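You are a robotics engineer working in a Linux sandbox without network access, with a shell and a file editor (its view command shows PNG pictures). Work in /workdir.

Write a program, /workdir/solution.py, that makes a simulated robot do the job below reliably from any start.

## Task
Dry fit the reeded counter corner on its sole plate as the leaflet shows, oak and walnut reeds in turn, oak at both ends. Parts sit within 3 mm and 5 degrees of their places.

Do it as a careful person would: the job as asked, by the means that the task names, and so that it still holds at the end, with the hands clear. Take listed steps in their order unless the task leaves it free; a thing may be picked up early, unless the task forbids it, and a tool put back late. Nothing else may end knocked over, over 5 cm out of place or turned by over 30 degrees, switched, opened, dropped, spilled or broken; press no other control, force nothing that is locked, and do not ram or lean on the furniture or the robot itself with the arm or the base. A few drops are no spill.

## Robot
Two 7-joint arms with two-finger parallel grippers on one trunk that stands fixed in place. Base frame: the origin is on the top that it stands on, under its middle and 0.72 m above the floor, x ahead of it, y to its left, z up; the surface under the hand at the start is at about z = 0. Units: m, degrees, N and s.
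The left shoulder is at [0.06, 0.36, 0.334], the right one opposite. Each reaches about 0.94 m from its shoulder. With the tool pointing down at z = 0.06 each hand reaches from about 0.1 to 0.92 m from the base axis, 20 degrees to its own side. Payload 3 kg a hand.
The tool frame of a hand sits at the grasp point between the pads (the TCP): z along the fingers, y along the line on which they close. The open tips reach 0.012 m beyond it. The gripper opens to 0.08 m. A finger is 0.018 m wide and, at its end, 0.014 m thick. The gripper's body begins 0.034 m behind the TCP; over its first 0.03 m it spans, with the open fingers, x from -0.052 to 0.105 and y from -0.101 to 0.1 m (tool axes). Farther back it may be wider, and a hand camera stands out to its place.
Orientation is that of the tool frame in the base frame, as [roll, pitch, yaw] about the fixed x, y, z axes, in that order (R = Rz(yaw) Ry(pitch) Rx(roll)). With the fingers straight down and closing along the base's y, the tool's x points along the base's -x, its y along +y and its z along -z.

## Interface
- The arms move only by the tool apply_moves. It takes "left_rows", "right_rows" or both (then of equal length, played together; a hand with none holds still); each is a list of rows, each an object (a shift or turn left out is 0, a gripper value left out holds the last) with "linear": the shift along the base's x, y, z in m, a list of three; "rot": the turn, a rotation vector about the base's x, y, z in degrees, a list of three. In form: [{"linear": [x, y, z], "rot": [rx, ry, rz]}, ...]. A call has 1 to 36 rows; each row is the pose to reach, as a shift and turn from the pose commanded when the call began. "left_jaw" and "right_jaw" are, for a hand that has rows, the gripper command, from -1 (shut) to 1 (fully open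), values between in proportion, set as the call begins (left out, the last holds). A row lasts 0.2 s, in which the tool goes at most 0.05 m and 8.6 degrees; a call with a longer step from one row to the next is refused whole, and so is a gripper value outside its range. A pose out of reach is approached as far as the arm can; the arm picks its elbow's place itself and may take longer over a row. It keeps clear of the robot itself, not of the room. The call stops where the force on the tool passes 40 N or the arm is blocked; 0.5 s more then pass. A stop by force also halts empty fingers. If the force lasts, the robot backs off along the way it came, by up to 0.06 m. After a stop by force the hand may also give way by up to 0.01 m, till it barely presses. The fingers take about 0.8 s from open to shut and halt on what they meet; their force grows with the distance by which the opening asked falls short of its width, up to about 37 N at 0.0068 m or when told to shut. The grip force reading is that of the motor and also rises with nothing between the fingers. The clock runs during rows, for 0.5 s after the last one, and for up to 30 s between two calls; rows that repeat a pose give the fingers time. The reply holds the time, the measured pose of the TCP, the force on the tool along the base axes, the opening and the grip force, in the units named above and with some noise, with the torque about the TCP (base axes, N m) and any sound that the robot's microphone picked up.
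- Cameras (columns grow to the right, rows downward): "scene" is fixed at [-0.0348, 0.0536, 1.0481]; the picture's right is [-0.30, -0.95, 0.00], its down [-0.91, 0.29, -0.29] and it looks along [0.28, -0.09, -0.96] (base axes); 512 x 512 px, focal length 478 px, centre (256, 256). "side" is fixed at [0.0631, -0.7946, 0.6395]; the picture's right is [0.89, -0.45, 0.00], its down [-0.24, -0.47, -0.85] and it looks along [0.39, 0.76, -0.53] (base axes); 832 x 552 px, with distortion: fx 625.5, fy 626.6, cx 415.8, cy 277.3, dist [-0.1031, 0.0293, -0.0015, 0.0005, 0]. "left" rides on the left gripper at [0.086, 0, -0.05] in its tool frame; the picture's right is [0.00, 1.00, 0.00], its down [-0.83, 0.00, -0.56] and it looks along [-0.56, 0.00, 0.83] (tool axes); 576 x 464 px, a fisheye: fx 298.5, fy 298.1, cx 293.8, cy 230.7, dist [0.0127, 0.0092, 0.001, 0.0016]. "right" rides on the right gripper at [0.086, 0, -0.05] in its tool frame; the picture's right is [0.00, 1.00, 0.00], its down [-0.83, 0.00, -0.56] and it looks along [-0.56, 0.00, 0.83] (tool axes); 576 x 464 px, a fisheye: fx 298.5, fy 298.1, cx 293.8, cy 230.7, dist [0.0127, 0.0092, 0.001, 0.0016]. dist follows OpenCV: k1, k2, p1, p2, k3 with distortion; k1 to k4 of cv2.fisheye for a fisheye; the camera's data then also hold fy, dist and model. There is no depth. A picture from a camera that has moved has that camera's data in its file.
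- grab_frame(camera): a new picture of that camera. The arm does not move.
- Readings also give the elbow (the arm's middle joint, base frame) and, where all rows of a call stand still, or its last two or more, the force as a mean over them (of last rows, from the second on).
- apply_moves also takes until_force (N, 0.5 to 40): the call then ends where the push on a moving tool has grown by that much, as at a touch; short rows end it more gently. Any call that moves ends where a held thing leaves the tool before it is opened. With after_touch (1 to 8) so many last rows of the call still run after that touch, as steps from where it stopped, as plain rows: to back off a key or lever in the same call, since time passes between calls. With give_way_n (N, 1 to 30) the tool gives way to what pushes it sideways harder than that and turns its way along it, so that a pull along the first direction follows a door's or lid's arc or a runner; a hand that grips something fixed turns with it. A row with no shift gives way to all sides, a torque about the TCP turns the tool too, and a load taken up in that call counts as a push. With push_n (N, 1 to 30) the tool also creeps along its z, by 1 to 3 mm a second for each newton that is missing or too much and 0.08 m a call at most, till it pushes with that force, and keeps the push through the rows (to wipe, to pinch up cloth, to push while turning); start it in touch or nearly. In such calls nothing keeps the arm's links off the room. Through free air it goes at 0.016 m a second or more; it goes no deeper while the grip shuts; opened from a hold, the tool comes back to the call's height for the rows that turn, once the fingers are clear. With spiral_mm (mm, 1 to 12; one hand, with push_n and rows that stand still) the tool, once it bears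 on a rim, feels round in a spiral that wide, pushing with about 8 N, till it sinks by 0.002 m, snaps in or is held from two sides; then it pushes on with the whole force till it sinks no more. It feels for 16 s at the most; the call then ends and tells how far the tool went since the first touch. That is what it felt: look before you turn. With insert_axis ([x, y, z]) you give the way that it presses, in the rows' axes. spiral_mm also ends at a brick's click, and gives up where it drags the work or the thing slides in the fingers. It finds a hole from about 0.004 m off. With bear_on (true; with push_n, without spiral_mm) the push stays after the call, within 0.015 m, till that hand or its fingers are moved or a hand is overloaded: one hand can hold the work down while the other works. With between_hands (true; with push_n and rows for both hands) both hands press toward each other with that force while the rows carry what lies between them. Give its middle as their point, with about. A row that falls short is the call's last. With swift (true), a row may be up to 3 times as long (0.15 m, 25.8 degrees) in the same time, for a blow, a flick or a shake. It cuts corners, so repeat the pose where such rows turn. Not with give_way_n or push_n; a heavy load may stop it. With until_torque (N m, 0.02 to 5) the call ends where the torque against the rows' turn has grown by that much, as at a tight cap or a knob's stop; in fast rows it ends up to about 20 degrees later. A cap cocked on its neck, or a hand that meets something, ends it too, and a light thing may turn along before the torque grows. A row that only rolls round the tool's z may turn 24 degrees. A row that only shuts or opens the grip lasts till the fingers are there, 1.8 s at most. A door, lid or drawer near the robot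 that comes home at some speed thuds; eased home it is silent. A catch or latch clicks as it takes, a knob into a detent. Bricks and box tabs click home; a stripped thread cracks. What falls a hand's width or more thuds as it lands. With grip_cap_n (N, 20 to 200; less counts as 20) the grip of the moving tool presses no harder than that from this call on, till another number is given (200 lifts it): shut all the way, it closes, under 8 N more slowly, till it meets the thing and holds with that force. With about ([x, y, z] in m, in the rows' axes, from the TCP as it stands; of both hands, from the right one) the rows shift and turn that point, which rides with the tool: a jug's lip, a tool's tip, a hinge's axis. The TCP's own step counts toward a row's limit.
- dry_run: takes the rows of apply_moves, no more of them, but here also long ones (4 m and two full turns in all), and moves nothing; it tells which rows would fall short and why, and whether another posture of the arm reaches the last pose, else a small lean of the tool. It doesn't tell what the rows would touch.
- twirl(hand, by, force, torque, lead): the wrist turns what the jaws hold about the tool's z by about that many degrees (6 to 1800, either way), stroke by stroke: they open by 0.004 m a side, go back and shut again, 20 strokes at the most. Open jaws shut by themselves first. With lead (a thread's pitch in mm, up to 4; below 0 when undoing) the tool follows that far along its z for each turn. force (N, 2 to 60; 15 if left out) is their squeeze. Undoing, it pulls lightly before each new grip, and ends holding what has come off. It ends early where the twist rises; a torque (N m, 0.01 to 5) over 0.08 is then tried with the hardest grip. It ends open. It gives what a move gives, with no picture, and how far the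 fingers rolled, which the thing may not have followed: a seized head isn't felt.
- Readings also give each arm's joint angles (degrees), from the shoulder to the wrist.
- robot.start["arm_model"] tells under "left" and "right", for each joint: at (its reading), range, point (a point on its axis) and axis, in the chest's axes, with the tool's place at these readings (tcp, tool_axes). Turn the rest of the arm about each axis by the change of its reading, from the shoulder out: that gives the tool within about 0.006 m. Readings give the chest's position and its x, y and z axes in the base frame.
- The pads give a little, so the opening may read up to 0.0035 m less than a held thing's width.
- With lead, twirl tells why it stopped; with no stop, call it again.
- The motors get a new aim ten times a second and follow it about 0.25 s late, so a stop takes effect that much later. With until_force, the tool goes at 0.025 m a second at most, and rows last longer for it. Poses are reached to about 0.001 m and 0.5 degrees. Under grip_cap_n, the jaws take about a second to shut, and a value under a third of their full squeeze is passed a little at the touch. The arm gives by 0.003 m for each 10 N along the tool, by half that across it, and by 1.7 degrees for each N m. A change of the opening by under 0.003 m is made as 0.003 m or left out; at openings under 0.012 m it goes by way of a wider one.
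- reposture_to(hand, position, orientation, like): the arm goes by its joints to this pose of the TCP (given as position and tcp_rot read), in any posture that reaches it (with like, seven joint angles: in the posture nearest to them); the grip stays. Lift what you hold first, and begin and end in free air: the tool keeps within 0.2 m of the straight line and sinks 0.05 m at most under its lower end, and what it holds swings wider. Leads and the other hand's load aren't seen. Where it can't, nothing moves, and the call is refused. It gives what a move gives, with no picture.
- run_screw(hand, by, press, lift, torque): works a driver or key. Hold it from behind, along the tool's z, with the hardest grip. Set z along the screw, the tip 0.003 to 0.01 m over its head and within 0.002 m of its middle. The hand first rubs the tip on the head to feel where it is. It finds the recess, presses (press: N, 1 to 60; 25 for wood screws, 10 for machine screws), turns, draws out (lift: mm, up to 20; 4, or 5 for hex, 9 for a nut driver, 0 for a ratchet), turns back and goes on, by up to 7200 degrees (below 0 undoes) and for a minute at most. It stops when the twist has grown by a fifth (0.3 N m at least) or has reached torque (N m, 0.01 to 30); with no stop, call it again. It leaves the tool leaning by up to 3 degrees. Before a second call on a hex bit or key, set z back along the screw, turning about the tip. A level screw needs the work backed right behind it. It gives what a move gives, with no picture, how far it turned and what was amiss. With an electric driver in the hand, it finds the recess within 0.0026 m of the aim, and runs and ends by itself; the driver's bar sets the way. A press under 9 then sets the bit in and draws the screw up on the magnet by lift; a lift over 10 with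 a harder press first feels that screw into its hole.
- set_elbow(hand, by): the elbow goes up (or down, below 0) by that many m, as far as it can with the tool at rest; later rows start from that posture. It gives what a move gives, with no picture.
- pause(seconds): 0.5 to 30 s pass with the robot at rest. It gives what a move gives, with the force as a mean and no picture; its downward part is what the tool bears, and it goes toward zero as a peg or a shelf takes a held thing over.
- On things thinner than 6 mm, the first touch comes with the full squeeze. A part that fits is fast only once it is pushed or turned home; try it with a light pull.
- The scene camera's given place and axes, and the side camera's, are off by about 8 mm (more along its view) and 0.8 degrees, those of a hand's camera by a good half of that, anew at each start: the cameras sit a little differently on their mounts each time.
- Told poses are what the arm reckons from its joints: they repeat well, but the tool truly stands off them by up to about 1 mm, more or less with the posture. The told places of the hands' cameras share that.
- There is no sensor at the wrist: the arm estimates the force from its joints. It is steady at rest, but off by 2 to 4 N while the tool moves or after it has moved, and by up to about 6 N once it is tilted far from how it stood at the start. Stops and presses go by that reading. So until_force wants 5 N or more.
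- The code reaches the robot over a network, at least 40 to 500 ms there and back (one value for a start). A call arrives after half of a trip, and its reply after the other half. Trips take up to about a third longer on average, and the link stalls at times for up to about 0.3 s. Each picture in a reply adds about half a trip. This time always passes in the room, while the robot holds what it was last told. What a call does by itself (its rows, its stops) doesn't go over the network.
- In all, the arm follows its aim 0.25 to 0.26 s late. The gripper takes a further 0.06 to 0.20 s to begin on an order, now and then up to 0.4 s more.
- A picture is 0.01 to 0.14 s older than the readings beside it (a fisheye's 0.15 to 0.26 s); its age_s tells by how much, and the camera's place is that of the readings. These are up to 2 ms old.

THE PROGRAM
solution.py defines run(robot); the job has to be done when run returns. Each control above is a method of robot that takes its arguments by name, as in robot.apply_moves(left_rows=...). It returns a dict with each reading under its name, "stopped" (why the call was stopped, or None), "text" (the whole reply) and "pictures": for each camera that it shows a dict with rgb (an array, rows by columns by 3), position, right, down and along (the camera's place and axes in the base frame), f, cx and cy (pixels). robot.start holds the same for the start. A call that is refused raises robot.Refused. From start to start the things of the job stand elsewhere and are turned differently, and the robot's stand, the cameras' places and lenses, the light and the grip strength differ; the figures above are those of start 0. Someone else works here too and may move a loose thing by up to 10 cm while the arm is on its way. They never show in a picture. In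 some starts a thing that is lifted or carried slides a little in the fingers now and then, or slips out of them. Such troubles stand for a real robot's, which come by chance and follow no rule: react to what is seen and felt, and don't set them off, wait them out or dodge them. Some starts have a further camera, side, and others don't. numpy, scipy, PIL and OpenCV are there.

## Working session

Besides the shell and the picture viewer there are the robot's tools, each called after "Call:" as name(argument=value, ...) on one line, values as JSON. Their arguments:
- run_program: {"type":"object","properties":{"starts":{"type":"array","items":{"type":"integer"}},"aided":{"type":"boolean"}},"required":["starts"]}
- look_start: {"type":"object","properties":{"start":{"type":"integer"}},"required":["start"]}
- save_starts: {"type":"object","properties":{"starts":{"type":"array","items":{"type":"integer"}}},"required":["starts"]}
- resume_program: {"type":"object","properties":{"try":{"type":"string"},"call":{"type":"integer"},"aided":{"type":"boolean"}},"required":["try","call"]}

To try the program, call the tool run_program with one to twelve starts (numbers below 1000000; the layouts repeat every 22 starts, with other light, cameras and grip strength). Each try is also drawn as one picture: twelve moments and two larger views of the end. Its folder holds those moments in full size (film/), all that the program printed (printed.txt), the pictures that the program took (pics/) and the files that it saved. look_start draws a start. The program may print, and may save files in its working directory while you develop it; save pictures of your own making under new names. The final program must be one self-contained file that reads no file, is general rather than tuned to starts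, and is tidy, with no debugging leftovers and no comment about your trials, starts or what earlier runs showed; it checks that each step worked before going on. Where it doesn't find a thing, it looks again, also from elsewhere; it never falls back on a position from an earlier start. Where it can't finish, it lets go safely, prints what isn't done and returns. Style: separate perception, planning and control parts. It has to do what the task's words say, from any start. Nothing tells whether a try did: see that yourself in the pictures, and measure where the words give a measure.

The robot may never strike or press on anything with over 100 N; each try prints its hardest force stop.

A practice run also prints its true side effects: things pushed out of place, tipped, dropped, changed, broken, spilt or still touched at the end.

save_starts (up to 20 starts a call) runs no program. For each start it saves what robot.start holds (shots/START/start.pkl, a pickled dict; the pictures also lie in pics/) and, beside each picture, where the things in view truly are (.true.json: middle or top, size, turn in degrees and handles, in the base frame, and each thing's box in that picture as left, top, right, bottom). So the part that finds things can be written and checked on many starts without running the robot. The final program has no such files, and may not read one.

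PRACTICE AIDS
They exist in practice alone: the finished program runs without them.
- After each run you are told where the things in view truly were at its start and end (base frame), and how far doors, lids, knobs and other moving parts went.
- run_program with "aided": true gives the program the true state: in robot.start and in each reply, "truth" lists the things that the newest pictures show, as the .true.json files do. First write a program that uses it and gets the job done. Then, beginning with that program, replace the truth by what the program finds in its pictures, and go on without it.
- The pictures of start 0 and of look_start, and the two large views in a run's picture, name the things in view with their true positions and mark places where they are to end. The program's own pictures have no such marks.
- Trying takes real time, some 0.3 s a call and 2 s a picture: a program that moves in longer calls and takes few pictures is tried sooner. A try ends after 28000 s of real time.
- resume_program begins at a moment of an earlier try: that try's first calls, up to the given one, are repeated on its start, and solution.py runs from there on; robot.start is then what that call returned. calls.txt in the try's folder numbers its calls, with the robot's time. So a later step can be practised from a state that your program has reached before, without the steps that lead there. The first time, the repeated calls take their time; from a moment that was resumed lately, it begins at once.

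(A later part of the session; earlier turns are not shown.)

```bash
cd /workdir; cat src/20_perception.py
```

```text
# =============================================================================
# Perception: pictures
# =============================================================================

# Each material's range of hue (degrees), saturation and brightness, in log colour ratios against the bench top.
MATERIALS = {"plywood": ((52, 66), (0.21, 0.49), (-0.7, 1.2)),
             "oak": ((55, 68), (0.45, 0.92), (-1.1, 0.9)),
             "oak board": ((47, 58), (0.40, 0.75), (-1.1, 0.5)),
             "walnut": ((20, 55), (0.25, 0.98), (-3.0, -0.22)),
             "beech": ((49, 62), (0.28, 0.60), (-1.0, 0.8)),
             "fibreboard": ((40, 50), (0.30, 0.56), (-1.1, 0.6)),
             "card": ((47, 59), (0.32, 0.70), (-0.9, 0.7)),
             "paper": ((-200, 200), (-1.0, 0.17), (0.2, 3.0))}


def lookup(image, pixels):
    """Values of an image at a two-dimensional array of sub-pixel places."""
    return cv2.remap(image, pixels.astype(np.float32), None, cv2.INTER_LINEAR, borderMode=cv2.BORDER_REPLICATE)


class Lens:
    """A hand's fisheye camera, with what has been learnt of how it sits on its mount."""

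    def __init__(self, picture):
        self.focal = np.array([picture["f"], picture["fy"]])
        self.centre = np.array([picture["cx"], picture["cy"]])
        self.bending = np.r_[picture["dist"][::-1], 1.0]
        self.size = np.array(picture["rgb"].shape[1::-1])
        self.error = EYE
        self.bench_colour = None
        grid = np.stack(np.meshgrid(*[np.arange(0, n, 2) for n in self.size]), -1)
        self.coarse_rays = self.rays(grid)

    def project(self, points):
        across = length(points[..., :2]) + 1e-12
        angle = np.arctan2(across, points[..., 2])
        scale = angle * np.polyval(self.bending, angle * angle) / across
        return points[..., :2] * scale[..., None] * self.focal + self.centre

    def rays(self, pixels):
        flat = (pixels - self.centre) / self.focal
        angle = bent = length(flat)
        for _ in range(6):
            angle = bent / np.polyval(self.bending, angle * angle)
        return np.concatenate([unit(flat) * np.sin(angle)[..., None], np.cos(angle)[..., None]], -1)

    def covers(self, pixels, border=6):
        inside = np.abs(pixels - (self.size - 1) / 2) < (self.size - 1) / 2 - border
        return inside[..., 0] & inside[..., 1] & (length(pixels - self.centre) < 1.06 * self.focal[0] - border)


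class View:
    """One picture of a hand's camera, with the pose of the tool and the robot's parts at that moment."""

    def __init__(self, picture, lens, opening, links):
        axes = np.array([picture["right"], picture["down"], picture["along"]]).T
        self.told = pose(picture["position"], Rotation.from_matrix(axes).as_matrix())
        self.tool = self.told @ inverse(CAMERA_MOUNT)
        self.lens = lens
        self.robot = (fingers(opening).grown(1 * MM) + PALM[:2]).placed(self.tool) + links
        self.image = cv2.GaussianBlur(picture["rgb"].astype(np.float32), (0, 0), 0.7)
        if lens.bench_colour is None:
            lens.bench_colour = self._bench_colour()

    @property
    def camera(self):
        return self.told @ self.lens.error

    @property
    def eye(self):
        return self.camera[:3, 3]

    def project(self, points):
        return self.lens.project(carry(inverse(self.camera), points))

    def _bench_colour(self):
        """The log colour of the bench top, which is cooler than what stands on it and darker than the leaflet."""
        spots = lattice(np.arange(0.1, 0.6, 0.01), np.arange(-0.4, 0.4, 0.01), [0])
        colours = np.log(self.colours(spots[self.sees(spots, Boxes())]) + 4)
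        warmth = colours[:, 0] - colours[:, 2]
        return np.median(colours[warmth < np.percentile(warmth, 40)], 0)

    def colours(self, points):
        return lookup(self.image, self.project(points)[None])[0] if len(points) else np.zeros((0, 3))

    def likeness(self, material, colours=None):
        """From 0 to 1, how much each pixel, or each of the given colours, looks like a material."""
        logs = np.log((self.image if colours is None else colours) + 4) - self.lens.bench_colour
        red, yellow = np.moveaxis(-np.diff(logs), -1, 0)
        measures = np.degrees(np.arctan2(yellow, red)), np.hypot(red, yellow), logs[..., 1]
        like = 1.0
        for values, (low, high), blur in zip(measures, MATERIALS[material], (2.5, 0.04, 0.1)):
            like = like * ramp(values, low - blur, low + blur) * ramp(-values, -high - blur, -high + blur)
        return like

    def sees(self, points, blockers, slack=1 * MM):
        """Which points lie in the picture with neither the robot nor a blocker in front of them."""
        seen = self.lens.covers(self.project(points))
        rays = points[seen] - self.eye
        seen[seen] = (self.robot + blockers).hits(self.eye, unit(rays)) > length(rays) - slack
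        return seen

    def depths(self, boxes):
        """A half-size picture of the distance to the nearest of the boxes."""
        rays = self.lens.coarse_rays
        return boxes.placed(inverse(self.camera)).hits(np.zeros(3), rays.reshape(-1, 3)).reshape(rays.shape[:2])


# =============================================================================
# Perception: fitting a model's edges to pictures
# =============================================================================

@dataclass
class Trace:
    """Edges found in one view: the model's points, the normals there and the pixels found."""
    view: View
    points: np.ndarray
    normals: np.ndarray
    pixels: np.ndarray
    weights: np.ndarray
    sharp: np.ndarray

    def misses(self, frame):
        """How many pixels each edge lies from the model, and how that changes as the model's point moves."""
        world = carry(frame, self.points)
        along = dot(self.view.project(world[:, None] + np.r_[np.zeros((1, 3)), 1e-5 * np.eye(3)]),
                    self.normals[:, None])
        return world, dot(self.pixels, self.normals) - along[:, 0], (along[:, 1:] - along[:, :1]) / 1e-5


def visible_edges(view, thing, blockers):
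    """Those samples of a thing's edges that a view should show, with the way out of the thing at each."""
    shape = thing.shape
    edges = shape.edges @ thing.pose[:3, :3].T
    edges[:, 0] += thing.pose[:3, 3]
    facing = dot(edges[:, 2:], view.eye - edges[:, :1]) > 0
    outline = facing[:, 0] != facing[:, 1]
    index = np.flatnonzero(np.where(shape.rims, facing[:, 0], outline))
    if shape is STUD:
        blockers = blockers + thing.boxes.grown(-1.6 * MM)
    index = index[view.sees(edges[index, 0], blockers)]
    outward = edges[index, 3] + np.where(shape.rims[index, None], 0.0, edges[index, 2])
    return index, edges[index, 0], edges[index, 1], outward, outline[index]


def trace_edges(view, thing, blockers, doubt):
    """Look for each visible edge of a thing within `doubt` metres of where it should be."""
    shape = thing.shape
    index, world, tangents, outward, outline = visible_edges(view, thing, blockers)
    if len(index) < 8:
        return None
    pixels = view.project(world)
    along = view.project(world + 1e-4 * tangents) - pixels
    weights = np.minimum(1.0, length(along) * shape.spacing / 1e-4 / 2.5)
    along = unit(along)
    normals = along[:, ::-1] * (1, -1)
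    normals *= np.sign(dot(view.project(world + 1e-4 * outward) - pixels, normals))[:, None]

    reach = np.clip(doubt * view.lens.focal[0] / np.median(length(world - view.eye)), 2.0, 16.0)
    steps = np.arange(-np.ceil(reach) - 3, np.ceil(reach) + 3.1, 0.5)
    line = pixels[:, None] + normals[:, None] * steps[:, None]
    colours = sum(lookup(view.image, line + k * along[:, None]) for k in (-1, 0, 1)) / 3
    slopes = 2 * gaussian_filter1d(colours, 1.0, axis=1, order=1) / (colours.mean((1, 2))[:, None, None] + 10)
    inside = np.roll(colours, 4, 1)
    darkening = np.maximum(-slopes[..., :2].mean(-1), 0)
    if shape.bright:
        strength = darkening
    else:
        like = view.likeness(shape.material, inside)
        own = unit((inside * (like[..., None] + 0.01)).sum(1))[:, None]
        shading = dot(slopes, own)
        tinting = length(slopes - shading[..., None] * own)
        strength = np.where(outline[:, None], np.hypot(2.5 * tinting, 0.3 * shading), darkening) * (0.3 + 0.7 * like)

    peaks = (strength >= np.roll(strength, 1, 1)) & (strength > np.roll(strength, -1, 1)) & (np.abs(steps) <= reach)
    best = (peaks * strength * np.exp(-0.5 * (steps / (0.7 * reach)) ** 2)).argmax(1).clip(1, len(steps) - 2)
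    rows = np.arange(len(best))
    before, top, after = (strength[rows, best + k] for k in (-1, 0, 1))
    offsets = steps[best] + 0.25 * np.clip((before - after) / (before - 2 * top + after - 1e-9), -1, 1)
    sharp = ramp(top, 0.025, 0.07) * peaks[rows, best]
    return Trace(view, shape.edges[index, 0], normals, pixels + normals * offsets[:, None], weights, sharp)


def trust(trace, misses, tolerance):
    """Weights that fade out faint edges and strays; neighbouring samples err alike, so each counts little."""
    return trace.weights * trace.sharp / (1 + (misses / tolerance) ** 2) ** 2


def tolerance_of(misses):
    return max(0.7, 2.0 * np.median(np.abs(misses)))


def narrowing(doubt):
    return [doubt, doubt / 1.5, doubt / 2.5, min(doubt / 4, 1.5 * MM), min(doubt / 4, 1 * MM)]


@dataclass
class Fit:
    """A fitted pose, the share of its visible edges that the pictures bear out, and how many those are."""
    pose: np.ndarray
    support: float
    count: float

    def holds(self, support=0.5):
        return self.support > support and self.count > 8


def support_of(traces, frame):
    total = sum(t.weights.sum() for t in traces)
    borne = sum((t.weights * t.sharp * ramp(-np.abs(t.misses(frame)[1]), -1.6, -0.8)).sum() for t in traces)
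    return Fit(frame, borne / max(total, 1e-9), total)


def fit_pose(views, thing, blockers, freedom, doubt, frame=None):
    """Move a thing until its edges lie on those of the views.

    `freedom` tells how far it may be expected to shift (m) and turn (degrees) along and about
    the axes of `frame`, which by default are the base's axes through its middle.
    """
    frame = pose(thing.middle) if frame is None else frame
    stiffness = np.diag(1 / np.maximum(np.r_[freedom[:3], np.radians(freedom[3:])], 1e-7) ** 2)
    start, moved, traces = inverse(frame) @ thing.pose, EYE, []
    for reach in narrowing(doubt):
        now = thing.at(frame @ moved @ start)
        traces = [t for t in (trace_edges(v, now, blockers, reach) for v in views) if t]
        for _ in range(3 if traces else 0):
            matrix, vector = stiffness.copy(), -stiffness @ untwist(moved)
            for trace in traces:
                world, misses, slopes = trace.misses(frame @ moved @ start)
                slopes = slopes @ frame[:3, :3]
                rows = np.c_[slopes, cross(carry(inverse(frame), world), slopes)]
                weighted = rows.T * trust(trace, misses, tolerance_of(misses))
                matrix, vector = matrix + weighted @ rows, vector + weighted @ misses
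            moved = twist(np.linalg.solve(matrix, vector)) @ moved
    return support_of(traces, frame @ moved @ start)


def resting(distance, degrees):
    """The freedom of a thing that stays flat on what bears it."""
    return (distance, distance, 0, 0, 0, degrees)


def calibrate(views, plate, blockers):
    """Learn how a camera sits on its mount from views of the sole plate, and return the plate's fit."""
    lens = views[0].lens
    stiffness = np.diag(1 / np.r_[[0.008] * 3, np.radians([0.8] * 3), 1.0, 1.0, 1.0] ** 2)
    frame, middle = plate.pose, pose(plate.middle)
    for doubt in (12 * MM, 4 * MM):
        traces = []
        for view in views:
            alone = fit_pose([view], plate.at(frame), blockers, (doubt, doubt, doubt / 2, 0.7, 0.7, 4), doubt)
            if alone.holds(0.7) and alone.count > 120:
                traces.append(trace_edges(view, plate.at(alone.pose), blockers, 1 * MM))
        if len(traces) < 3:
            return Fit(frame, 0.0, 0.0)
        for _ in range(8):
            matrix, vector = stiffness.copy(), -stiffness @ np.r_[untwist(lens.error), 0, 0, 0]
            tolerance = tolerance_of(np.concatenate([trace.misses(frame)[1] for trace in traces]))
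            for trace in traces:
                world, misses, slopes = trace.misses(frame)
                camera = trace.view.camera
                local = slopes @ camera[:3, :3]
                rows = np.c_[-local, -cross(carry(inverse(camera), world), local),
                             slopes[:, :2], cross(world - middle[:3, 3], slopes)[:, 2]]
                weighted = rows.T * trust(trace, misses, tolerance)
                matrix, vector = matrix + weighted @ rows, vector + weighted @ misses
            step = np.linalg.solve(matrix, vector)
            lens.error = lens.error @ twist(step[:6])
            frame = middle @ twist(np.r_[step[6:8], 0, 0, 0, step[8]]) @ inverse(middle) @ frame
    return support_of(traces, frame)
```

```bash
cd /workdir; cat src/30_search.py src/35_room.py
```

```text
# =============================================================================
# Perception: finding things
# =============================================================================

class Evidence:
    """For each cell of a block of space, how well the views agree that a material not yet accounted for fills it."""

    def __init__(self, depths, known, material, low, high, step):
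        self.low, self.step, self.known = low, step, known
        self.maps = [(view, depth, *self._ballot(view, depth, material)) for view, depth in depths.items()]
        self.values = np.zeros(np.ceil((high - low) / step).astype(int) + 2, np.float32)
        self.strides = np.array(self.values.strides) // self.values.itemsize
        coarse = np.zeros(self.values.shape, bool)
        coarse[::2, ::2, ::2] = True
        self._fill(coarse)
        self._fill(maximum_filter(self.values > 0.2, 3) & ~coarse)

    @staticmethod
    def _ballot(view, depth, material):
        """Each pixel's vote and its weight, which is low where another thing may be the cause of what it shows."""
        colours = view.image[::2, ::2]
        like = view.likeness(material, colours)
        tall = np.max([view.likeness(other, colours) for other in ("oak", "walnut", "plywood")], 0)
        return like, like * np.where(np.isfinite(depth), 0.4, 1.0) + (1 - like) * (1 - 0.7 * tall)

    def _fill(self, chosen):
        cells = np.argwhere(chosen)
        cells = cells[cells[:, 2] * self.step + self.low[2] > 0]
        for some in np.array_split(cells, 1 + len(cells) // 20000):
            points = some * self.step + self.low
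            values = self._poll(points)
            likely = np.flatnonzero(values > 0.1)
            near = self.known[self.known.distances(points[likely[::16]]).min(0, initial=1.0) < 0.04]
            values[likely] *= near.distances(points[likely]).min(1, initial=1.0) > 3 * MM
            self.values[tuple(some.T)] = values

    def _poll(self, points):
        votes, voters = np.zeros(len(points)), np.full(len(points), 0.4)
        for view, depth, likes, weights in self.maps:
            index = np.flatnonzero(voters - 4 * votes < 2.0)
            pixels = view.project(points[index])
            inside = view.lens.covers(pixels)
            index, (column, row) = index[inside], np.rint(pixels[inside] / 2).astype(int).T
            away = length(points[index] - view.eye)
            weight = weights[row, column] * np.minimum(1.0, (0.45 / away) ** 2) * (depth[row, column] > away - 4 * MM)
            votes[index] += weight * likes[row, column]
            voters[index] += weight
        return votes / voters

    def seeds(self, height, border, stride):
        """The cells at a height, and not within a border, where the material may well be."""
        level, rim = round((height - self.low[2]) / self.step), int(border / self.step) + 1
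        cells = rim + stride * np.argwhere(self.values[rim:-rim:stride, rim:-rim:stride, level] > 0.3)
        return np.c_[cells, np.full(len(cells), level)]

    def about(self, cells, offsets):
        """The mean evidence at the offsets from each of the cells."""
        index = (cells @ self.strides)[:, None] + np.rint(offsets / self.step).astype(int) @ self.strides
        return self.values.take(index, mode="clip").mean(1)


def plain_attitudes(shape):
    """The ways in which a thing may rest on the bench at the origin."""
    width, thickness, height = shape.size
    if shape not in BARS:
        limit = 180 if shape in ARCS else 40 if shape is LEAFLET else 90
        return [turn("z", a) for a in range(-limit, limit, 4)]
    headings, rolls = ((0,), (0,)) if shape.round else (range(0, 180, 15), (0, 90))
    return ([shift(z=height / 2 + RACK_FLOOR * (shape in REEDS)) @ turn("z", a) for a in headings]
            + [shift(z=(width if roll else thickness) / 2) @ turn("z", a) @ turn("x", 90) @ turn("z", roll)
               for roll in rolls for a in range(0, 180, 10)])


def awkward_attitudes(shape):
    """The ways in which a thing may lie on others or lean against them."""
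    _, thickness, height = shape.size
    if shape in ARCS:
        return [shift(z=z * MM) @ turn("z", a) @ shift(STUD_RADIUS) @ turn("y", pitch) @ turn("x", roll)
                @ shift(-STUD_RADIUS)
                for z, tilts in ((12, ((6, 0), (-6, 0), (0, 15), (0, -15))), (26, ((0, 0), (12, 0), (-12, 0))),
                                 (55, ((24, 0), (-24, 0))), (110, ((0, 0),)))
                for roll, pitch in tilts for a in range(0, 360, 6)]
    return [shift(z=z) @ turn("z", a) @ turn("x", 90 - slope) @ turn("z", roll)
            for z in np.arange(thickness / 2 + 7 * MM, 0.135, 7 * MM) for slope in (0, 15, 30, 45, 60, 75, 90)
            for roll in ((0,) if shape.round else (0, 90)) for a in range(0, 360 if 0 < slope < 90 else 180, 12)
            if z > 0.45 * height * np.sin(np.radians(slope))]


def guesses(depths, known, shape, attitudes, region):
    """Poses, the likeliest first, at which a shape covers its material and is not surrounded by it."""
    heights = np.array([carry(attitude, np.r_[shape.skin, shape.halo])[:, 2] for attitude in attitudes])
    border = length(shape.halo - shape.skin[0]).max()
    low, high = np.array(region[0::2]), np.array(region[1::2])
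    evidence = Evidence(depths, known, shape.material, np.r_[low - border, heights.min()],
                        np.r_[high + border, heights.max()], 3 * MM if shape in BARS + ARCS else 8 * MM)
    outward = unit(shape.halo - shape.skin[length(shape.halo[:, None] - shape.skin).argmin(1)])
    seeds, frames, scores = {}, [], []
    for attitude in attitudes:
        skin, halo = carry(attitude, shape.skin), carry(attitude, shape.halo[outward @ attitude[2, :3] > -0.5])
        level = round(skin[0, 2], 3)
        if level not in seeds:
            seeds[level] = evidence.seeds(level, border, 1 if shape in BARS else 2)
        cover = evidence.about(seeds[level], skin - skin[0])
        cells, cover = seeds[level][cover > 0.3], cover[cover > 0.3]
        score = cover - 0.6 * evidence.about(cells, halo - skin[0])
        for k in np.argsort(-score)[:max(10, 6000 // len(attitudes))]:
            frames.append(pose((cells[k] * evidence.step + evidence.low - skin[0]) * (1, 1, 0)) @ attitude)
            scores.append(score[k])
    return [frames[k] for k in np.argsort(scores)[::-1] if scores[k] > 0.15]


def mismatch(one, other):
    """How far two things of one shape are from filling the same room."""
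    points, others = carry(one.pose, one.shape.skin), carry(other.pose, other.shape.skin)
    return length(points[:, None] - others).min(1).max()


def telling_views(views, thing, blockers, count=6):
    """The views that show a thing best: near and little hidden."""
    skin = carry(thing.pose, thing.shape.skin)
    worth = np.array([view.sees(skin, blockers).mean() ** 2 / length(thing.middle - view.eye) for view in views])
    return [views[k] for k in np.argsort(-worth)[:count] if worth[k] > 0.15 * worth.max()]


def colour_match(views, material, points, blockers):
    """How much those of the points that the views show look like a material."""
    likes = [view.likeness(material, view.colours(points[view.sees(points, blockers)])) for view in views]
    return sum(like.sum() for like in likes) / max(1, sum(len(like) for like in likes))


def set_down(thing, others):
    """A thing that all but rests flat on the bench or on a rack's floor is made to do so."""
    axes = thing.pose[:3, :3].T
    if thing.shape.round and thing.lying:
        start, end = axes[2], unit(axes[2] * (1, 1, 0))
    else:
        start = axes[np.abs(axes[:, 2]).argmax()]
        end = UP * np.sign(start[2])
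    flat = thing.at(tipped(thing.pose, thing.middle, start, end))
    foot = flat.boxes.lowest().min()
    below = thing.middle[None] * (1, 1, 0) + 2 * MM * UP
    bearers = [other.shape for other in others if other.boxes.distances(below).min() == 0]
    floor = RACK_FLOOR if bearers else 0.0
    if start @ end < np.cos(np.radians(3.5)) or abs(foot - floor) > 7 * MM or set(bearers) - {RACK}:
        return thing
    return flat.at(raised(flat.pose, floor - foot))


def examine(views, thing, others, doubt):
    """Fit a thing to several views: as it rests where that explains them, or else in any pose."""
    blockers, thing = boxes_of(others), set_down(thing, others)
    views = telling_views(views, thing, blockers)
    fit = fit_pose(views, thing, blockers, resting(doubt, 12), doubt)
    if thing.shape in LOOSE and len(views) > 1 and 0.3 < fit.support < 0.93:
        free = fit_pose(views, thing.at(fit.pose), blockers, (6 * MM,) * 3 + (10,) * 3, doubt)
        free = fit_pose(views, thing.at(free.pose), blockers, (3 * MM,) * 3 + (5,) * 3, doubt / 2)
        if free.support > fit.support + 0.05 and thing.at(free.pose).boxes.lowest().min() > -4 * MM:
            fit = free
    colour = colour_match(views, thing.shape.material, carry(fit.pose, thing.shape.skin), blockers)
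    return Fit(fit.pose, fit.support * ramp(colour, 0.15, 0.6), fit.count)


def least_support(shape):
    """The share of its edges that must be borne out for a thing to count as seen."""
    return 0.6 if shape in BARS else 0.25 if shape is LEAFLET else 0.45


def is_gone(views, thing, others):
    """Whether views that would show a thing well don't bear it out."""
    skin, blockers = carry(thing.pose, thing.shape.skin), boxes_of(others)
    views = [view for view in views if view.sees(skin, blockers).mean() > 0.7 and length(thing.middle - view.eye) < 0.55]
    return len(views) > 1 and not examine(views, thing, others, 4 * MM).holds(0.45)


def overlaps(thing, others):
    """Whether a thing takes room that one of the others has; holes aside."""
    solid = [other for other in others if not (thing.shape in BARS and lean_of(thing.pose) < 10
                                               and other.shape in ARCS + (RACK,))
             and not (thing.shape in ARCS and other.slot)]
    return thing.boxes.gap(boxes_of(solid)) < -6 * MM


class Search:
    """Finds things in a set of views; what is known already is taken to hide and to explain what lies there."""

    def __init__(self, views, known):
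        self.views, self.known = views, list(known)
        self.depths = {view: view.depths(view.robot + boxes_of(known)) for view in views}

    def _accept(self, thing):
        self.known.append(thing)
        for view, depth in self.depths.items():
            np.minimum(depth, view.depths(thing.boxes), out=depth)

    def _candidates(self, shape, attitudes, region, count):
        """Things of a shape that might be there, a few for each place and no two of them alike."""
        chosen, middles, apart = [], np.zeros((0, 3)), 7 * MM if shape in BARS + ARCS else 16 * MM
        for frame in guesses(self.depths, boxes_of(self.known), shape, attitudes, region):
            thing, middle = Thing(shape, frame), carry(frame, shape.skin.mean(0))
            near = np.flatnonzero(length(middles - middle) < max(shape.size[0], 20 * MM))
            if len(near) < 3 and all(mismatch(thing, chosen[k]) > apart for k in near):
                chosen, middles = chosen + [thing], np.r_[middles, [middle]]
                yield thing
            if len(chosen) == count:
                return

    def _round(self, shape, attitudes, region, wanted, support):
        rated = []
        for thing in self._candidates(shape, attitudes, region, 3 * wanted + 30):
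            sure = [other for rating, other in rated if rating > 0.8]
            if len(sure) == wanted:
                break
            if not overlaps(thing, self.known + sure):
                fit = examine(self.views, thing, self.known, 7 * MM if shape in BARS else 12 * MM)
                if fit.holds(support):
                    rated.append((fit.support, thing.at(fit.pose)))
        found = []
        for _, thing in sorted(rated, key=lambda pair: -pair[0]):
            if len(found) < wanted and not overlaps(thing, self.known):
                self._accept(thing)
                found.append(thing)
        return found

    def find(self, shape, wanted, region, awkward=False):
        """Up to so many things of a shape within (x0, x1, y0, y1)."""
        attitudes = awkward_attitudes(shape) if awkward else plain_attitudes(shape)
        found = []
        while len(found) < wanted:
            more = self._round(shape, attitudes, region, wanted - len(found), least_support(shape))
            if not more:
                break
            found += more
        return found

    def rough_plate(self, region):
        """The sole plate, before the cameras are calibrated: the bored arc that has no dowel holes."""
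        unbored = np.array([on_arc(DOWEL_RADIUS, a, PLATE_HEIGHT)[:3, 3] for a in DOWEL_ANGLES])
        best, best_rating = None, 0.35
        for thing in self._candidates(PLATE, plain_attitudes(PLATE), region, 9):
            views = telling_views(self.views, thing, Boxes(), 3)
            fits = [fit_pose([view], thing, Boxes(), (0.02, 0.02, 0.006, 1, 1, 5), 12 * MM) for view in views]
            rating = sum(fit.support * colour_match([view], "plywood", carry(fit.pose, unbored), Boxes())
                         for view, fit in zip(views, fits)) / 3
            if rating > best_rating:
                best, best_rating = thing.at(fit_pose(views, thing, Boxes(), resting(0.02, 5), 12 * MM).pose), rating
        return best


# =============================================================================
# Perception: parts in the hand and in their slots
# =============================================================================

def fit_load(view, load):
    """Where a load sits in the tool's frame. Between the pads it can slide, and pivot about the closing line."""
    freedom = (3 * MM, 0.5 * MM, 3 * MM, 0.7, 5, 0.7)

    def from_guess(pivot, across, along):
        guess = load.at(view.tool @ shift(across * MM, 0, along * MM) @ turn("y", pivot) @ load.pose)
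        return fit_pose([view], guess, Boxes(), freedom, 4 * MM, view.tool)

    best = from_guess(0, 0, 0)
    if not best.holds(0.8):
        guesses = itertools.product((0, 5, -5, 10, -10, 16, -16, 24, -24), (0, 5, -5), (0, 6, 12))
        best = max([best] + [from_guess(*guess) for guess in guesses], key=lambda fit: fit.support * (fit.count > 8))
    return Fit(inverse(view.tool) @ best.pose, best.support, best.count)


def guide_offset(view, guide, blockers):
    """The small motion from where a fixed arc is taken to be to where a view shows it, or None."""
    fit = fit_pose([view], guide, blockers, (2 * MM, 2 * MM, 1.5 * MM, 0.15, 0.15, 0.7), 3 * MM)
    return fit.pose @ inverse(guide.pose) if fit.holds(0.6) and fit.count > 60 else None


def fit_seat(view, part, blockers):
    """The fit of a part that has been let go in its slot and may stand proud of it."""
    freedom = (1 * MM, 1 * MM, 3 * MM, 1.5, 1.5, 1.5)
    fits = [fit_pose([view], part.at(raised(part.pose, height * MM)), blockers, freedom, 3 * MM)
            for height in (0, 5, 10, 16)]
    return max(fits, key=lambda fit: fit.support)


# =============================================================================
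# Planning: the room
# =============================================================================

UNSEEN = Boxes.spanning((-150, 1000, -900, 900, 0, 130), (450, 1000, -900, 900, 0, 310))
SIDES = Boxes.spanning((-500, 1500, 880, 1000, 0, 1500), (-500, 1500, -1000, -880, 0, 1500))
BERTHS = {LEAFLET: 6 * MM, CARTON: 3 * MM}


class Room:
    """What stands where, as far as it is known. A thing in a hand is not part of it."""

    def __init__(self, things=(), surveyed=False):
        self.things = list(things)
        self.surveyed = surveyed

    def of(self, shape):
        return [thing for thing in self.things if thing.shape is shape]

    @property
    def plate(self):
        return self.of(PLATE)[0]

    def loose(self):
        return [thing for thing in self.things if thing.shape in LOOSE and not thing.slot]

    def others(self, *things):
        return [thing for thing in self.things if thing not in things]

    def without(self, *things):
        return Room(self.others(*things), self.surveyed)

    def lacking(self, shape):
        return STOCK[shape] - len(self.of(shape))

    def bench(self, border=0.0):
        """The bench top as (x0, x1, y0, y1); the sole plate is fixed half way along it."""
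        middle = self.plate.middle[1]
        return (-0.1 + border, 0.75 - border, middle - 0.62 + border, middle + 0.62 - border)

    def open_slots(self):
        filled = [thing.slot for thing in self.things]
        return [slot for slot in SLOTS if slot not in filled]

    def next_slots(self):
        """The open slots of the leaflet's present step."""
        slots = self.open_slots()
        return [slot for slot in slots if slot.shape is slots[0].shape]

    def seated(self, slot):
        return Thing(slot.shape, self.plate.pose @ slot.place, slot)

    def admit(self, thing):
        """Add a thing that has been found; if it sits in an open slot, it counts as fitted."""
        seats = [self.seated(slot) for slot in self.open_slots() if slot.shape is thing.shape]
        self.things.append(first(seat for seat in seats if mismatch(thing, seat) < 2.5 * MM) or thing)

    def when_due(self, shape):
        """The room as it will be when the last part of a shape is to be fetched."""
        slots = self.open_slots()
        before = slots[:max(k for k, slot in enumerate(slots) if slot.shape is shape)]
        used = [thing for thing in self.loose() if thing.shape in {slot.shape for slot in before} - {shape}]
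        return Room(self.others(*used) + [self.seated(slot) for slot in before], self.surveyed)

    def obstacles(self):
        """Boxes about everything, with more room about what is known less well."""
        sets = [CAMERA_POST] + [thing.boxes.grown(BERTHS.get(thing.shape, 0.0)) for thing in self.things]
        if self.of(PLATE):
            sets += [BRACKETS.placed(self.plate.pose), SIDES.placed(shift(y=self.plate.middle[1]))]
        if not self.surveyed:
            sets.append(UNSEEN[:1])
        if not self.of(LEAFLET):
            sets.append(UNSEEN[1:].placed(shift(x=0.04 * self.surveyed)))
        return Boxes.joined(sets)
```

```bash
cd /workdir; cat src/40_motion.py src/50_transfer.py
```

```text
# =============================================================================
# Planning: motions of an arm
# =============================================================================

TRAVEL_HEIGHT = 0.15
EASY_POSTURE = 0.7


def posture_cost(model, postures):
    """Low for postures that are far from the joints' ends and little twisted."""
    cramp = (np.clip(25 - model.margins(postures), 0, None) ** 2).sum(-1) / 250
    return cramp + 0.5 * (postures[..., [2, 4]] ** 2).sum(-1)


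def easy_postures(model, tool, limit):
    """The postures for a tool pose that cost less than a limit, the easiest first."""
    postures = model.postures(tool)
    costs = posture_cost(model, postures)
    order = np.argsort(costs)
    postures = postures[order[costs[order] < limit + EASY_POSTURE]]
    postures = postures[model.margins(postures).min(1) > 3]
    return postures[model.own_gap(postures) > 0]


@lru_cache(maxsize=20000)
def rising_tracks(model, tool, rise, limit):
    """A few unlike ways for an arm to take its tool straight up from a pose (given as a flat tuple)."""
    tool, tried, tracks = np.reshape(tool, (4, 4)), [], []
    for joints in easy_postures(model, tool, limit):
        if len(tried) < 5 and all(np.abs(joints - other).max() > 0.3 for other in tried):
            tried.append(joints)
            track = model.follow(joints, [raised(tool, h) for h in np.linspace(0, rise, 3)])
            if track is not None and model.margins(track).min() > 3 and model.own_gap(track).min() > 0:
                tracks.append(track)
    return tracks


@dataclass
class Reach:
    """A posture to swing to, and how awkward it is."""
    joints: np.ndarray
    cost: float


class Space:
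    """The room that one arm has to move in, given the obstacles and where the other arm is."""

    def __init__(self, model, present, obstacles, other_centres, other_radii, barred=()):
        self.model, self.present, self.obstacles, self.barred = model, present, obstacles, barred
        self.other_centres, self.other_radii = other_centres, other_radii

    def _ball_gaps(self, centres, radii):
        """The gaps of balls from the room and from the other arm."""
        points = centres.reshape(-1, 3)
        close = self.obstacles[self.obstacles.distances(points[::3]).min(0) < 0.2]
        room = np.minimum(close.distances(points).min(1, initial=1.0), points[:, 2])
        arm = (length(points[:, None] - self.other_centres) - self.other_radii).min(1)
        return room.reshape(centres.shape[:-1]) - radii, arm.reshape(centres.shape[:-1]) - radii

    def link_gap(self, joints):
        """Above zero where the links are safely clear; the hand is only checked against the robot."""
        links = self.model.ball_links
        room, arm = self._ball_gaps(self.model.balls(joints)[:, links > 1], self.model.ball_radii[links > 1])
        room = room[:, links[links > 1] < 7]
        return np.min([room.min(1) - 10 * MM, arm.min(1) - 12 * MM], 0)

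    def travel_gap(self, joints, load):
        """Above zero where the arm, the hand and its load (a thing in the tool's frame) may swing freely."""
        links, tools = self.model.ball_links, self.model.forward(joints)
        centres, radii = self.model.balls(joints)[:, links > 1], self.model.ball_radii[links > 1]
        carried = PALM + fingers(JAW_OPEN)
        if load:
            core = carry(load.pose, load.shape.skin)
            centres = np.concatenate([centres, times(tools[:, None, :3, :3], core) + tools[:, None, :3, 3]], 1)
            radii = np.r_[radii, np.full(len(core), load.shape.size[0] / 2)]
            carried = carried + load.boxes
        room, arm = self._ball_gaps(centres, radii)
        column = length(centres[:, np.sum(links > 1):, :2] - self.model.shoulder[:2]) - radii[np.sum(links > 1):]
        height = carried.placed(tools).lowest().reshape(len(joints), -1).min(1)
        return np.min([room.min(1) - 15 * MM, arm.min(1) - 30 * MM, self.model.own_gap(joints),
                       column.min(1, initial=1.0) - 85 * MM, height - TRAVEL_HEIGHT + 20 * MM], 0)

    def _reach(self, track):
        """The reach for the last posture of a track; none if the robot has found no way there before."""
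        if any(np.abs(track[-1] - barred).max() < 0.2 for barred in self.barred):
            return None
        cost = posture_cost(self.model, track).max() + 0.03 * dot(track[-1] - self.present, track[-1] - self.present)
        return Reach(track[-1], max(0.0, cost - EASY_POSTURE))

    def stand(self, tool, load=None):
        """The best posture for a tool pose in free air, or None."""
        postures = easy_postures(self.model, tool, 2.5)[::2]
        clear = postures[self.travel_gap(postures, load) > 0] if len(postures) else []
        return first(self._reach(joints[None]) for joints in clear)

    def descent(self, tool, rise, limit):
        """The best posture from which the tool can come straight down by `rise` to a pose, or None."""
        tracks = rising_tracks(self.model, tuple(tool.round(5).flat), round(rise, 3), 2.5 if limit < 7 else 7.0)
        return first(self._reach(track) for track in tracks if self.link_gap(track).min() > 0)

    def route(self, goal, load, rng, direct=True):
        """Postures through which the arm can swing to the goal in straight lines of its joints, or None."""
        start = self.present
        least = min(0.0, self.travel_gap(np.array([start, goal]), load).min() - 4 * MM)

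        def free(a, b):
            return self.travel_gap(np.linspace(a, b, 3 + int(np.abs(b - a).max() / 0.07)), load).min() >= least

        def span(*postures):
            return length(np.diff(postures, axis=0)).sum()

        if direct and free(start, goal):
            return self._split(start, goal)
        outward, inward = [], []
        for spread in (0.15, 0.3, 0.5, 0.8, 1.2):
            vias = start + rng.uniform(-0.1, 1.1, (150, 1)) * (goal - start) + rng.normal(0, spread, (150, 7))
            vias = vias[self.model.margins(vias).min(1) > 8]
            vias = vias[self.travel_gap(vias, load) > 10 * MM] if len(vias) else vias
            for via in sorted(vias, key=lambda v: span(start, v, goal))[:25]:
                there, onward = free(start, via), free(via, goal)
                if there and onward:
                    return self._split(start, via) + self._split(via, goal)
                outward += [via] * int(there)
                inward += [via] * int(onward)
            for a, b in sorted(itertools.product(outward, inward), key=lambda ab: span(start, *ab, goal))[:40]:
                if free(a, b):
                    return self._split(start, a) + self._split(a, b) + self._split(b, goal)
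        return None

    def _split(self, start, end):
        """Cut a swing into pieces in which the tool neither bows out nor sags more than the robot allows."""
        places = self.model.forward(np.linspace(start, end, 13))[:, :3, 3]
        bow = length(places - np.linspace(places[0], places[-1], 13)).max()
        if bow < 0.16 and places[:, 2].min() > places[[0, -1], 2].min() - 0.035:
            return [end]
        return self._split(start, (start + end) / 2) + self._split((start + end) / 2, end)


def viewpoint(target, azimuth, distance, slope=26.0):
    """The tool pose at which the camera, facing along an azimuth, sees a target `slope` degrees off the vertical."""
    tool = turn("z", azimuth) @ turn("y", 26.0 - slope) @ TOOL_DOWN
    ray = carry(turn("z", azimuth) @ turn("y", -slope), -UP)
    return pose(target - distance * ray - carry(tool, CAMERA_MOUNT[:3, 3])) @ tool


# =============================================================================
# Planning: grips and goals
# =============================================================================

# How far from its end a bar is held, in millimetres, each with its cost.
UPRIGHT_DEPTHS = {STUD: ((22, 0), (14, 0.8), (3, 3)), DOWEL: ((0, 0),), **dict.fromkeys(REEDS, ((2, 0),))}
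LYING_DEPTHS = {STUD: ((28, 0), (40, 0.7), (51, 1.5), (7, 3), (70, 4)), DOWEL: ((5, 0), (9, 1), (14, 2)),
                **dict.fromkeys(REEDS, ((12, 0), (25, 0.7), (40, 1.5), (55, 2.5), (80, 4)))}
# Ways to come down with open jaws, the roomiest first: the gap to the thing, the berth to others, the cost.
APPROACHES = ((10 * MM, 6 * MM, 0.0), (6 * MM, 4 * MM, 0.6), (4 * MM, 2 * MM, 1.8), (2.5 * MM, 0.7 * MM, 4.5))
PAD_HALF_WIDTH = 9 * MM
SHOULDERS = np.array([[0.06, 0.36], [0.06, -0.36]])


@dataclass
class Grip:
    """Where the tool takes a thing. `load` is the thing in the tool's frame, its z toward the end that is to be up."""
    tool: np.ndarray
    load: Thing
    width: float
    opening: float = 0.0
    cost: float = 0.0


def pad_reach(degrees):
    """How far the pads stand out from the TCP along a direction that is so many degrees off the fingers'."""
    return FINGER_TIP * abs(np.cos(np.radians(degrees))) + PAD_HALF_WIDTH * abs(np.sin(np.radians(degrees)))


def arc_grips(thing):
    for angle, spin, lean in itertools.product(range(-35, 36, 5), (0, 180), (0, 15, -15, 30, -30)):
        spot = on_arc((ARC_INNER + ARC_OUTER) / 2, angle, 2 * MM + pad_reach(lean))
        tool = spot @ turn("z", spin) @ turn("y", lean) @ TOOL_DOWN
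        yield Grip(thing.pose @ tool, thing.at(inverse(tool)), ARC_OUTER - ARC_INNER,
                   cost=(angle / 11) ** 2 + abs(lean) / 8 + 2.0 * (tool[2, 0] < -0.1))


def bar_holds(thing, breadth):
    """Offset, depth, lean and cost of the holds on a bar that is so broad across the jaws."""
    if thing.lying:
        for (depth, cost), lean in itertools.product(LYING_DEPTHS[thing.shape], range(-90, 91, 15)):
            offset = np.sign(lean) * max(0.0, pad_reach(90 - lean) + 1.5 * MM - breadth / 2)
            yield offset, depth * MM, lean, cost + abs(lean) / 45
    else:
        offsets = (0, 3, -3, 5, -5) if thing.shape is DOWEL else (0,)
        for (depth, cost), lean, offset in itertools.product(UPRIGHT_DEPTHS[thing.shape], range(-45, 46, 15), offsets):
            yield offset * MM, depth * MM, lean, cost + abs(lean) / 8 + offset ** 2 / 7


def bar_grips(thing):
    shape = thing.shape
    for frame in (thing.pose, thing.pose @ turn("x", 180)):
        level = np.degrees(np.arctan2(frame[2, 1], frame[2, 0]))
        spins = (0, 90, 180, 270) if not shape.round else (level, level + 180) if thing.lying else range(0, 360, 15)
        for spin in spins if frame[2, 2] > -0.7 else ():
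            sideways = not shape.round and spin % 180 > 0
            breadth, width = shape.size[1::-1] if sideways else shape.size[:2]
            for offset, depth, lean, cost in bar_holds(thing, breadth):
                hold = shift(offset, 0, shape.size[2] / 2 - depth) @ turn("y", lean) @ TOOL_DOWN
                tool = frame @ turn("z", spin) @ hold
                if tool[2, 2] < -0.65 and abs(tool[2, 1]) < 0.6:
                    yield Grip(tool, thing.at(inverse(hold) @ turn("z", 90 * sideways)),
                               TENON_WIDTH if sideways and depth < 8 * MM else width,
                               cost=cost + 1.5 * (sideways and not thing.lying))


def all_grips(thing):
    return list(arc_grips(thing) if thing.shape in ARCS else bar_grips(thing))


def shortfall(tool, load, width, opening, berth, obstacles):
    """How far above a tool pose the hand has to stop, with its jaws on the load as well as open."""
    own = load.boxes.placed(tool)
    return 0.8 * MM + max(PALM.placed(tool).landing(obstacles + own, berth + 3 * MM) + 3 * MM,
                          (fingers(width) + fingers(opening)).placed(tool).landing(obstacles, berth),
                          fingers(opening).placed(tool).landing(own.grown(-0.5 * MM), 0.0))


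def hand_with(load):
    return PALM + fingers(JAW_OPEN) + load.boxes


def rise_for(tool, load):
    """How far the tool has to go up for the hand and its load to clear what stands on the bench."""
    return max(30 * MM, TRAVEL_HEIGHT - hand_with(load).placed(tool).lowest().min())


def is_covered(room, thing):
    """Whether something is in the way of lifting a thing straight up."""
    bored = ARCS + (RACK,) if thing.shape in BARS and lean_of(thing.pose) < 10 else ()
    above = [other for other in room.others(thing) if other.shape not in bored and not other.slot]
    return thing.boxes.grown(-3 * MM).landing(boxes_of(above), 0.0) > 4 * MM


def clear_grips(room, thing, limit):
    """The grips on a thing that the hand has room for and that cost less than a limit, the best first."""
    obstacles = room.without(thing).obstacles()
    grips = [] if is_covered(room, thing) else all_grips(thing)
    queue = sorted((grip.cost, k, 0) for k, grip in enumerate(grips))
    while queue and queue[0][0] < limit:
        cost, k, level = heapq.heappop(queue)
        grip, (gap, berth, _) = grips[k], APPROACHES[level]
        opening = min(JAW_OPEN, grip.width + 2 * gap)
        if shortfall(grip.tool, grip.load, grip.width, opening, berth, obstacles) <= 0:
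            yield replace(grip, opening=opening, cost=cost)
        elif level + 1 < len(APPROACHES):
            heapq.heappush(queue, (grip.cost + APPROACHES[level + 1][2], k, level + 1))


def slot_goals(room, load):
    """For each open slot of a load that nothing loose lies over, the part in it in each of its equal turns."""
    shape, clutter = load.shape, boxes_of(room.loose())
    turns = (0,) if shape in ARCS else range(0, 360, 30 if shape.round else 180)
    for slot in room.next_slots():
        part = room.seated(slot)
        if slot.shape is shape and part.boxes.landing(clutter, 2 * MM) <= 0:
            yield [Thing(shape, part.pose @ turn("z", a), slot) for a in turns]


def bench_goals(room, load, lying=False):
    """For each of the roomiest spots of the bench, the load set down there in many turns."""
    shape, (_, far, right, left) = load.shape, room.bench(0.16)
    obstacles = room.obstacles() + boxes_of(room.seated(slot) for slot in SLOTS)
    spots = lattice(np.arange(0.2, far, 0.02), np.arange(right, left, 0.02), [0.02])
    low, high = (obstacles.distances(spots + z * UP).min(1) for z in (0.0, 0.04))
    ranges = length(spots[:, None, :2] - SHOULDERS)
    merit = (np.minimum(low, 0.12 if shape in ARCS else 0.07) + np.minimum(high, 0.12)
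             - 0.7 * np.abs(ranges - ranges.clip(0.3, 0.8)).sum(1) - 0.06 * length(spots - room.plate.middle))
    attitudes = [shift(-STUD_RADIUS) if shape in ARCS else EYE]
    if lying:
        roll = 0 if shape.round or abs(load.pose[1, 1]) > 0.7 else 90
        attitudes = [turn("y", side) @ turn("z", roll) for side in (90, -90)]
    chosen = []
    for spot in spots[np.argsort(-merit)[:300]]:
        if len(chosen) < 8 and all(length(spot - other) > 0.05 for other in chosen):
            chosen.append(spot)
            goals = [Thing(shape, pose(spot) @ turn("z", a) @ b) for a in range(0, 360, 30) for b in attitudes]
            goals = [goal.at(raised(goal.pose, -goal.boxes.lowest().min())) for goal in goals]
            yield [goal for goal in goals if goal.boxes.landing(obstacles, 22 * MM) < 1 * MM]


def plain_grip(thing):
    """The most upright grip at a thing's middle."""
    return min(all_grips(thing), key=lambda grip: lean_of(grip.tool) + length(grip.tool[:3, 3] - thing.middle) / MM)


def slides(room, thing, plain):
    """Level ways, the shortest first, that bring a thing past the others to where its plain grip has room."""
    obstacles, (near, far, right, left) = room.without(thing).obstacles(), room.bench(0.1)
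    rolls = thing.shape in BARS and thing.boxes.corners()[..., 2].max() > 0.9 * thing.shape.size[0]
    bearings = (0, 180) if rolls else range(0, 360, 20)
    turns = (0,) if rolls or thing.shape in ARCS else (0, 30, -30, 60, -60)
    middle = pose(thing.middle) @ turn("z", heading(thing.pose, 2 * (thing.shape in BARS)))
    options = itertools.product(np.arange(0.03, 0.22, 0.02), bearings, turns)
    for distance, bearing, angle in sorted(options, key=lambda option: option[0] + abs(option[2]) / 1500):
        end = middle @ turn("z", bearing) @ shift(distance) @ turn("z", angle - bearing)
        way = [between(middle, end, share) @ inverse(middle) for share in np.linspace(0, 1, 9)]
        if (near < end[0, 3] < far and right < end[1, 3] < left
                and shortfall(way[-1] @ plain.tool, plain.load, plain.width, JAW_OPEN, 12 * MM, obstacles) <= 0
                and thing.boxes.grown(-2 * MM).placed(way[1:]).gap(obstacles) > 0):
            yield np.array(way)


def presses(thing):
    """Grips that only press on the top of a thing, the fingertips spread along it."""
    spread = 40 * MM if thing.shape in (STUD,) + REEDS else 0.0
    top = np.r_[thing.middle[:2], thing.boxes.corners()[..., 2].max()]
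    across = heading(thing.pose, 2) + 90 if thing.shape in BARS else heading(thing.pose)
    for lean, spin in itertools.product((0, 15, -15, 30, -30), (0, 180) if spread else (0, 180, 90, 270)):
        tool = pose(top + pad_reach(lean) * UP) @ turn("z", across + spin) @ turn("y", lean) @ TOOL_DOWN
        tool = pose(-FINGER_TIP * tool[:3, 2] * (1, 1, 0)) @ tool
        yield Grip(tool, thing.at(inverse(tool) @ thing.pose), spread, spread)


# =============================================================================
# Planning: the next move
# =============================================================================

@dataclass
class Placing:
    """How a load is set down. `goal` is the thing as it is to end up."""
    goal: Thing
    opening: float
    reach: Reach
    cost: float


@dataclass
class Move:
    """A thing is taken and carried to its placing, or else pressed and slid along by the motion `slide`."""
    thing: Thing
    grip: Grip
    hand: str
    reach: Reach
    placing: Placing = None
    slide: np.ndarray = None


class Planner:
    """Chooses which part to move next, by which hand and grip, and where to."""

    def __init__(self, room, space_for):
        self.room, self.space_for = room, space_for
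        self.hands = HANDS
        self.within_reach = set()

    def _placing(self, space, room, load, width, goal_sets, limit):
        """The best way to set a load down, within the first set of goals that offers an easy one."""
        best = None
        for goals in goal_sets(room, load):
            options = []
            for goal in goals:
                tool, drop = goal.pose @ inverse(load.pose), goal.slot.drop if goal.slot else 0.0
                for gap, berth, cost in APPROACHES[1:3] if tool[2, 2] < 0.1 else ():
                    opening = min(JAW_OPEN, width + 2 * gap)
                    short = max(0.0, shortfall(tool, load, width, opening, berth, space.obstacles))
                    if short <= drop:
                        options.append((cost - 0.6 + short / (drop + MM), raised(tool, short), goal, opening))
                        break
            for cost, tool, goal, opening in sorted(options, key=lambda option: option[0]):
                if best and best.cost < cost + 0.1:
                    break
                reach = space.descent(tool, rise_for(tool, load), limit)
                if reach and (not best or cost + reach.cost < best.cost):
                    best = Placing(goal, opening, reach, cost + reach.cost)
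            if best and best.cost < 1.5:
                break
        return best

    def _transfer(self, room, thing, goal_sets, limit):
        """The best move that carries a thing to one of the goals for less than a limit."""
        rest = room.without(thing)
        spaces = {hand: self.space_for(hand, rest.obstacles()) for hand in self.hands}
        best, placings = None, {}
        for grip in clear_grips(room, thing, limit):
            for rank, (hand, space) in enumerate(spaces.items()):
                key, cost = (hand, grip.load.pose.round(4).tobytes()), grip.cost + 0.3 * rank
                if placings.get(key, True) is None or cost + (placings[key].cost if key in placings else 0) >= limit:
                    continue
                reach = space.descent(grip.tool, rise_for(grip.tool, grip.load), limit)
                if reach and key not in placings:
                    placings[key] = self._placing(space, rest, grip.load, grip.width, goal_sets, limit)
                if reach and placings[key] and cost + reach.cost + placings[key].cost < limit:
                    best = Move(thing, grip, hand, reach, placings[key])
                    limit = cost + reach.cost + placings[key].cost - 0.2
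            if grip.cost >= limit:
                break
        return best

    def _to_bench(self, thing, limit):
        return (self._transfer(self.room, thing, bench_goals, limit)
                or thing.lying and self._transfer(self.room, thing, partial(bench_goals, lying=True), limit))

    def _drag(self, thing, limit):
        """A move that slides a thing, lying flat on the bench, out to where it can be taken."""
        flat = lean_of(thing.pose) > 80 if thing.shape in BARS else lean_of(thing.pose) < 5
        if not flat or is_covered(self.room, thing) or thing.boxes.lowest().min() > 5 * MM:
            return None
        obstacles = self.room.without(thing).obstacles()
        spaces = {hand: self.space_for(hand, obstacles) for hand in self.hands}
        plain = plain_grip(thing)
        ways = (way for way in slides(self.room, thing, plain) if any(
            space.descent(way[-1] @ plain.tool @ turn("z", spin), 0.15, 3.0) for space in spaces.values() for spin in (0, 180)))
        for way in itertools.islice(ways, 12):
            for grip, (hand, space) in itertools.product(presses(thing), spaces.items()):
                tools, rise = way @ grip.tool, rise_for(grip.tool, grip.load)
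                if (PALM.placed(tools).landing(obstacles, 7 * MM) < -6 * MM
                        and fingers(grip.opening).placed(tools).landing(obstacles, 2 * MM) < -3 * MM):
                    reach, end = space.descent(tools[0], rise, limit), space.descent(tools[-1], rise, limit)
                    if reach and end and np.abs(reach.joints - end.joints).max() < 1.5:
                        return Move(thing, grip, hand, reach, slide=way[-1])
        return None

    def _unblock(self, thing, limit):
        """A move that takes another loose thing out of a thing's way."""
        others = [other for other in self.room.loose() if other is not thing]
        bare = self.room.without(*others)
        move = self._transfer(bare, thing, slot_goals, limit) or self._transfer(bare, thing, bench_goals, limit)
        if not move:
            return None
        load = move.grip.load
        swept = hand_with(load).placed([move.grip.tool, move.placing.goal.pose @ inverse(load.pose)])
        blockers = [other for other in others if swept.landing(other.boxes, 6 * MM) > 2 * MM]
        return first(self._to_bench(other, limit) or self._drag(other, limit) for other in blockers)

    def _will_be_shut_in(self, thing):
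        """Whether the growing corner will leave too little room to take a thing that lies close to it."""
        gap = thing.boxes.gap(self.room.plate.boxes, 0.15)
        if gap >= 0.15 or thing in self.within_reach or thing.shape is self.room.next_slots()[0].shape:
            return False
        later = self.room.when_due(thing.shape)
        spaces = [self.space_for(hand, later.without(thing).obstacles()) for hand in self.hands]
        if gap > 8 * MM and any(space.descent(grip.tool, rise_for(grip.tool, grip.load), 3.0)
                                for grip in clear_grips(later, thing, 2.5) for space in spaces):
            self.within_reach.add(thing)
        return thing not in self.within_reach

    def _remedy(self, thing, limit, detours):
        """A move that makes a thing easier to take; each detour in a row tries another kind first."""
        remedies = [self._to_bench, self._drag, self._unblock]
        return first(remedy(thing, limit) for remedy in (remedies[::-1] if detours % 3 == 2 else remedies))

    def _moves(self, limit, detours):
        room = self.room
        for thing in filter(self._will_be_shut_in, room.loose()):
            yield self._remedy(thing, limit, 0)
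        due = [thing for thing in room.loose() if thing.shape is room.next_slots()[0].shape]
        due.sort(key=lambda thing: thing.boxes.gap(room.plate.boxes, 0.6) - thing.lying)
        for thing in due:
            yield self._transfer(room, thing, slot_goals, limit)
        for thing in due:
            yield self._remedy(thing, limit, detours)

    def next_move(self, busy, detours):
        """The next move, or None. `busy` is the hand at work; after detours, more awkward moves will do."""
        self.hands = sorted(HANDS, key=lambda hand: hand != busy)
        return first(self._moves(4.5 + detours, detours)) or first(self._moves(15.0, detours))

    def placing(self, hand, load, width, to_slot):
        """How to set down what a hand holds, as it holds it: in its slot if that is asked for, else on the bench."""
        space = self.space_for(hand, self.room.obstacles())
        choices = [slot_goals] * to_slot + [bench_goals] + [partial(bench_goals, lying=True)] * (load.shape in BARS)
        return first(self._placing(space, self.room, load, width, goal_sets, limit)
                     for limit in (5.0, 20.0) for goal_sets in choices)
```

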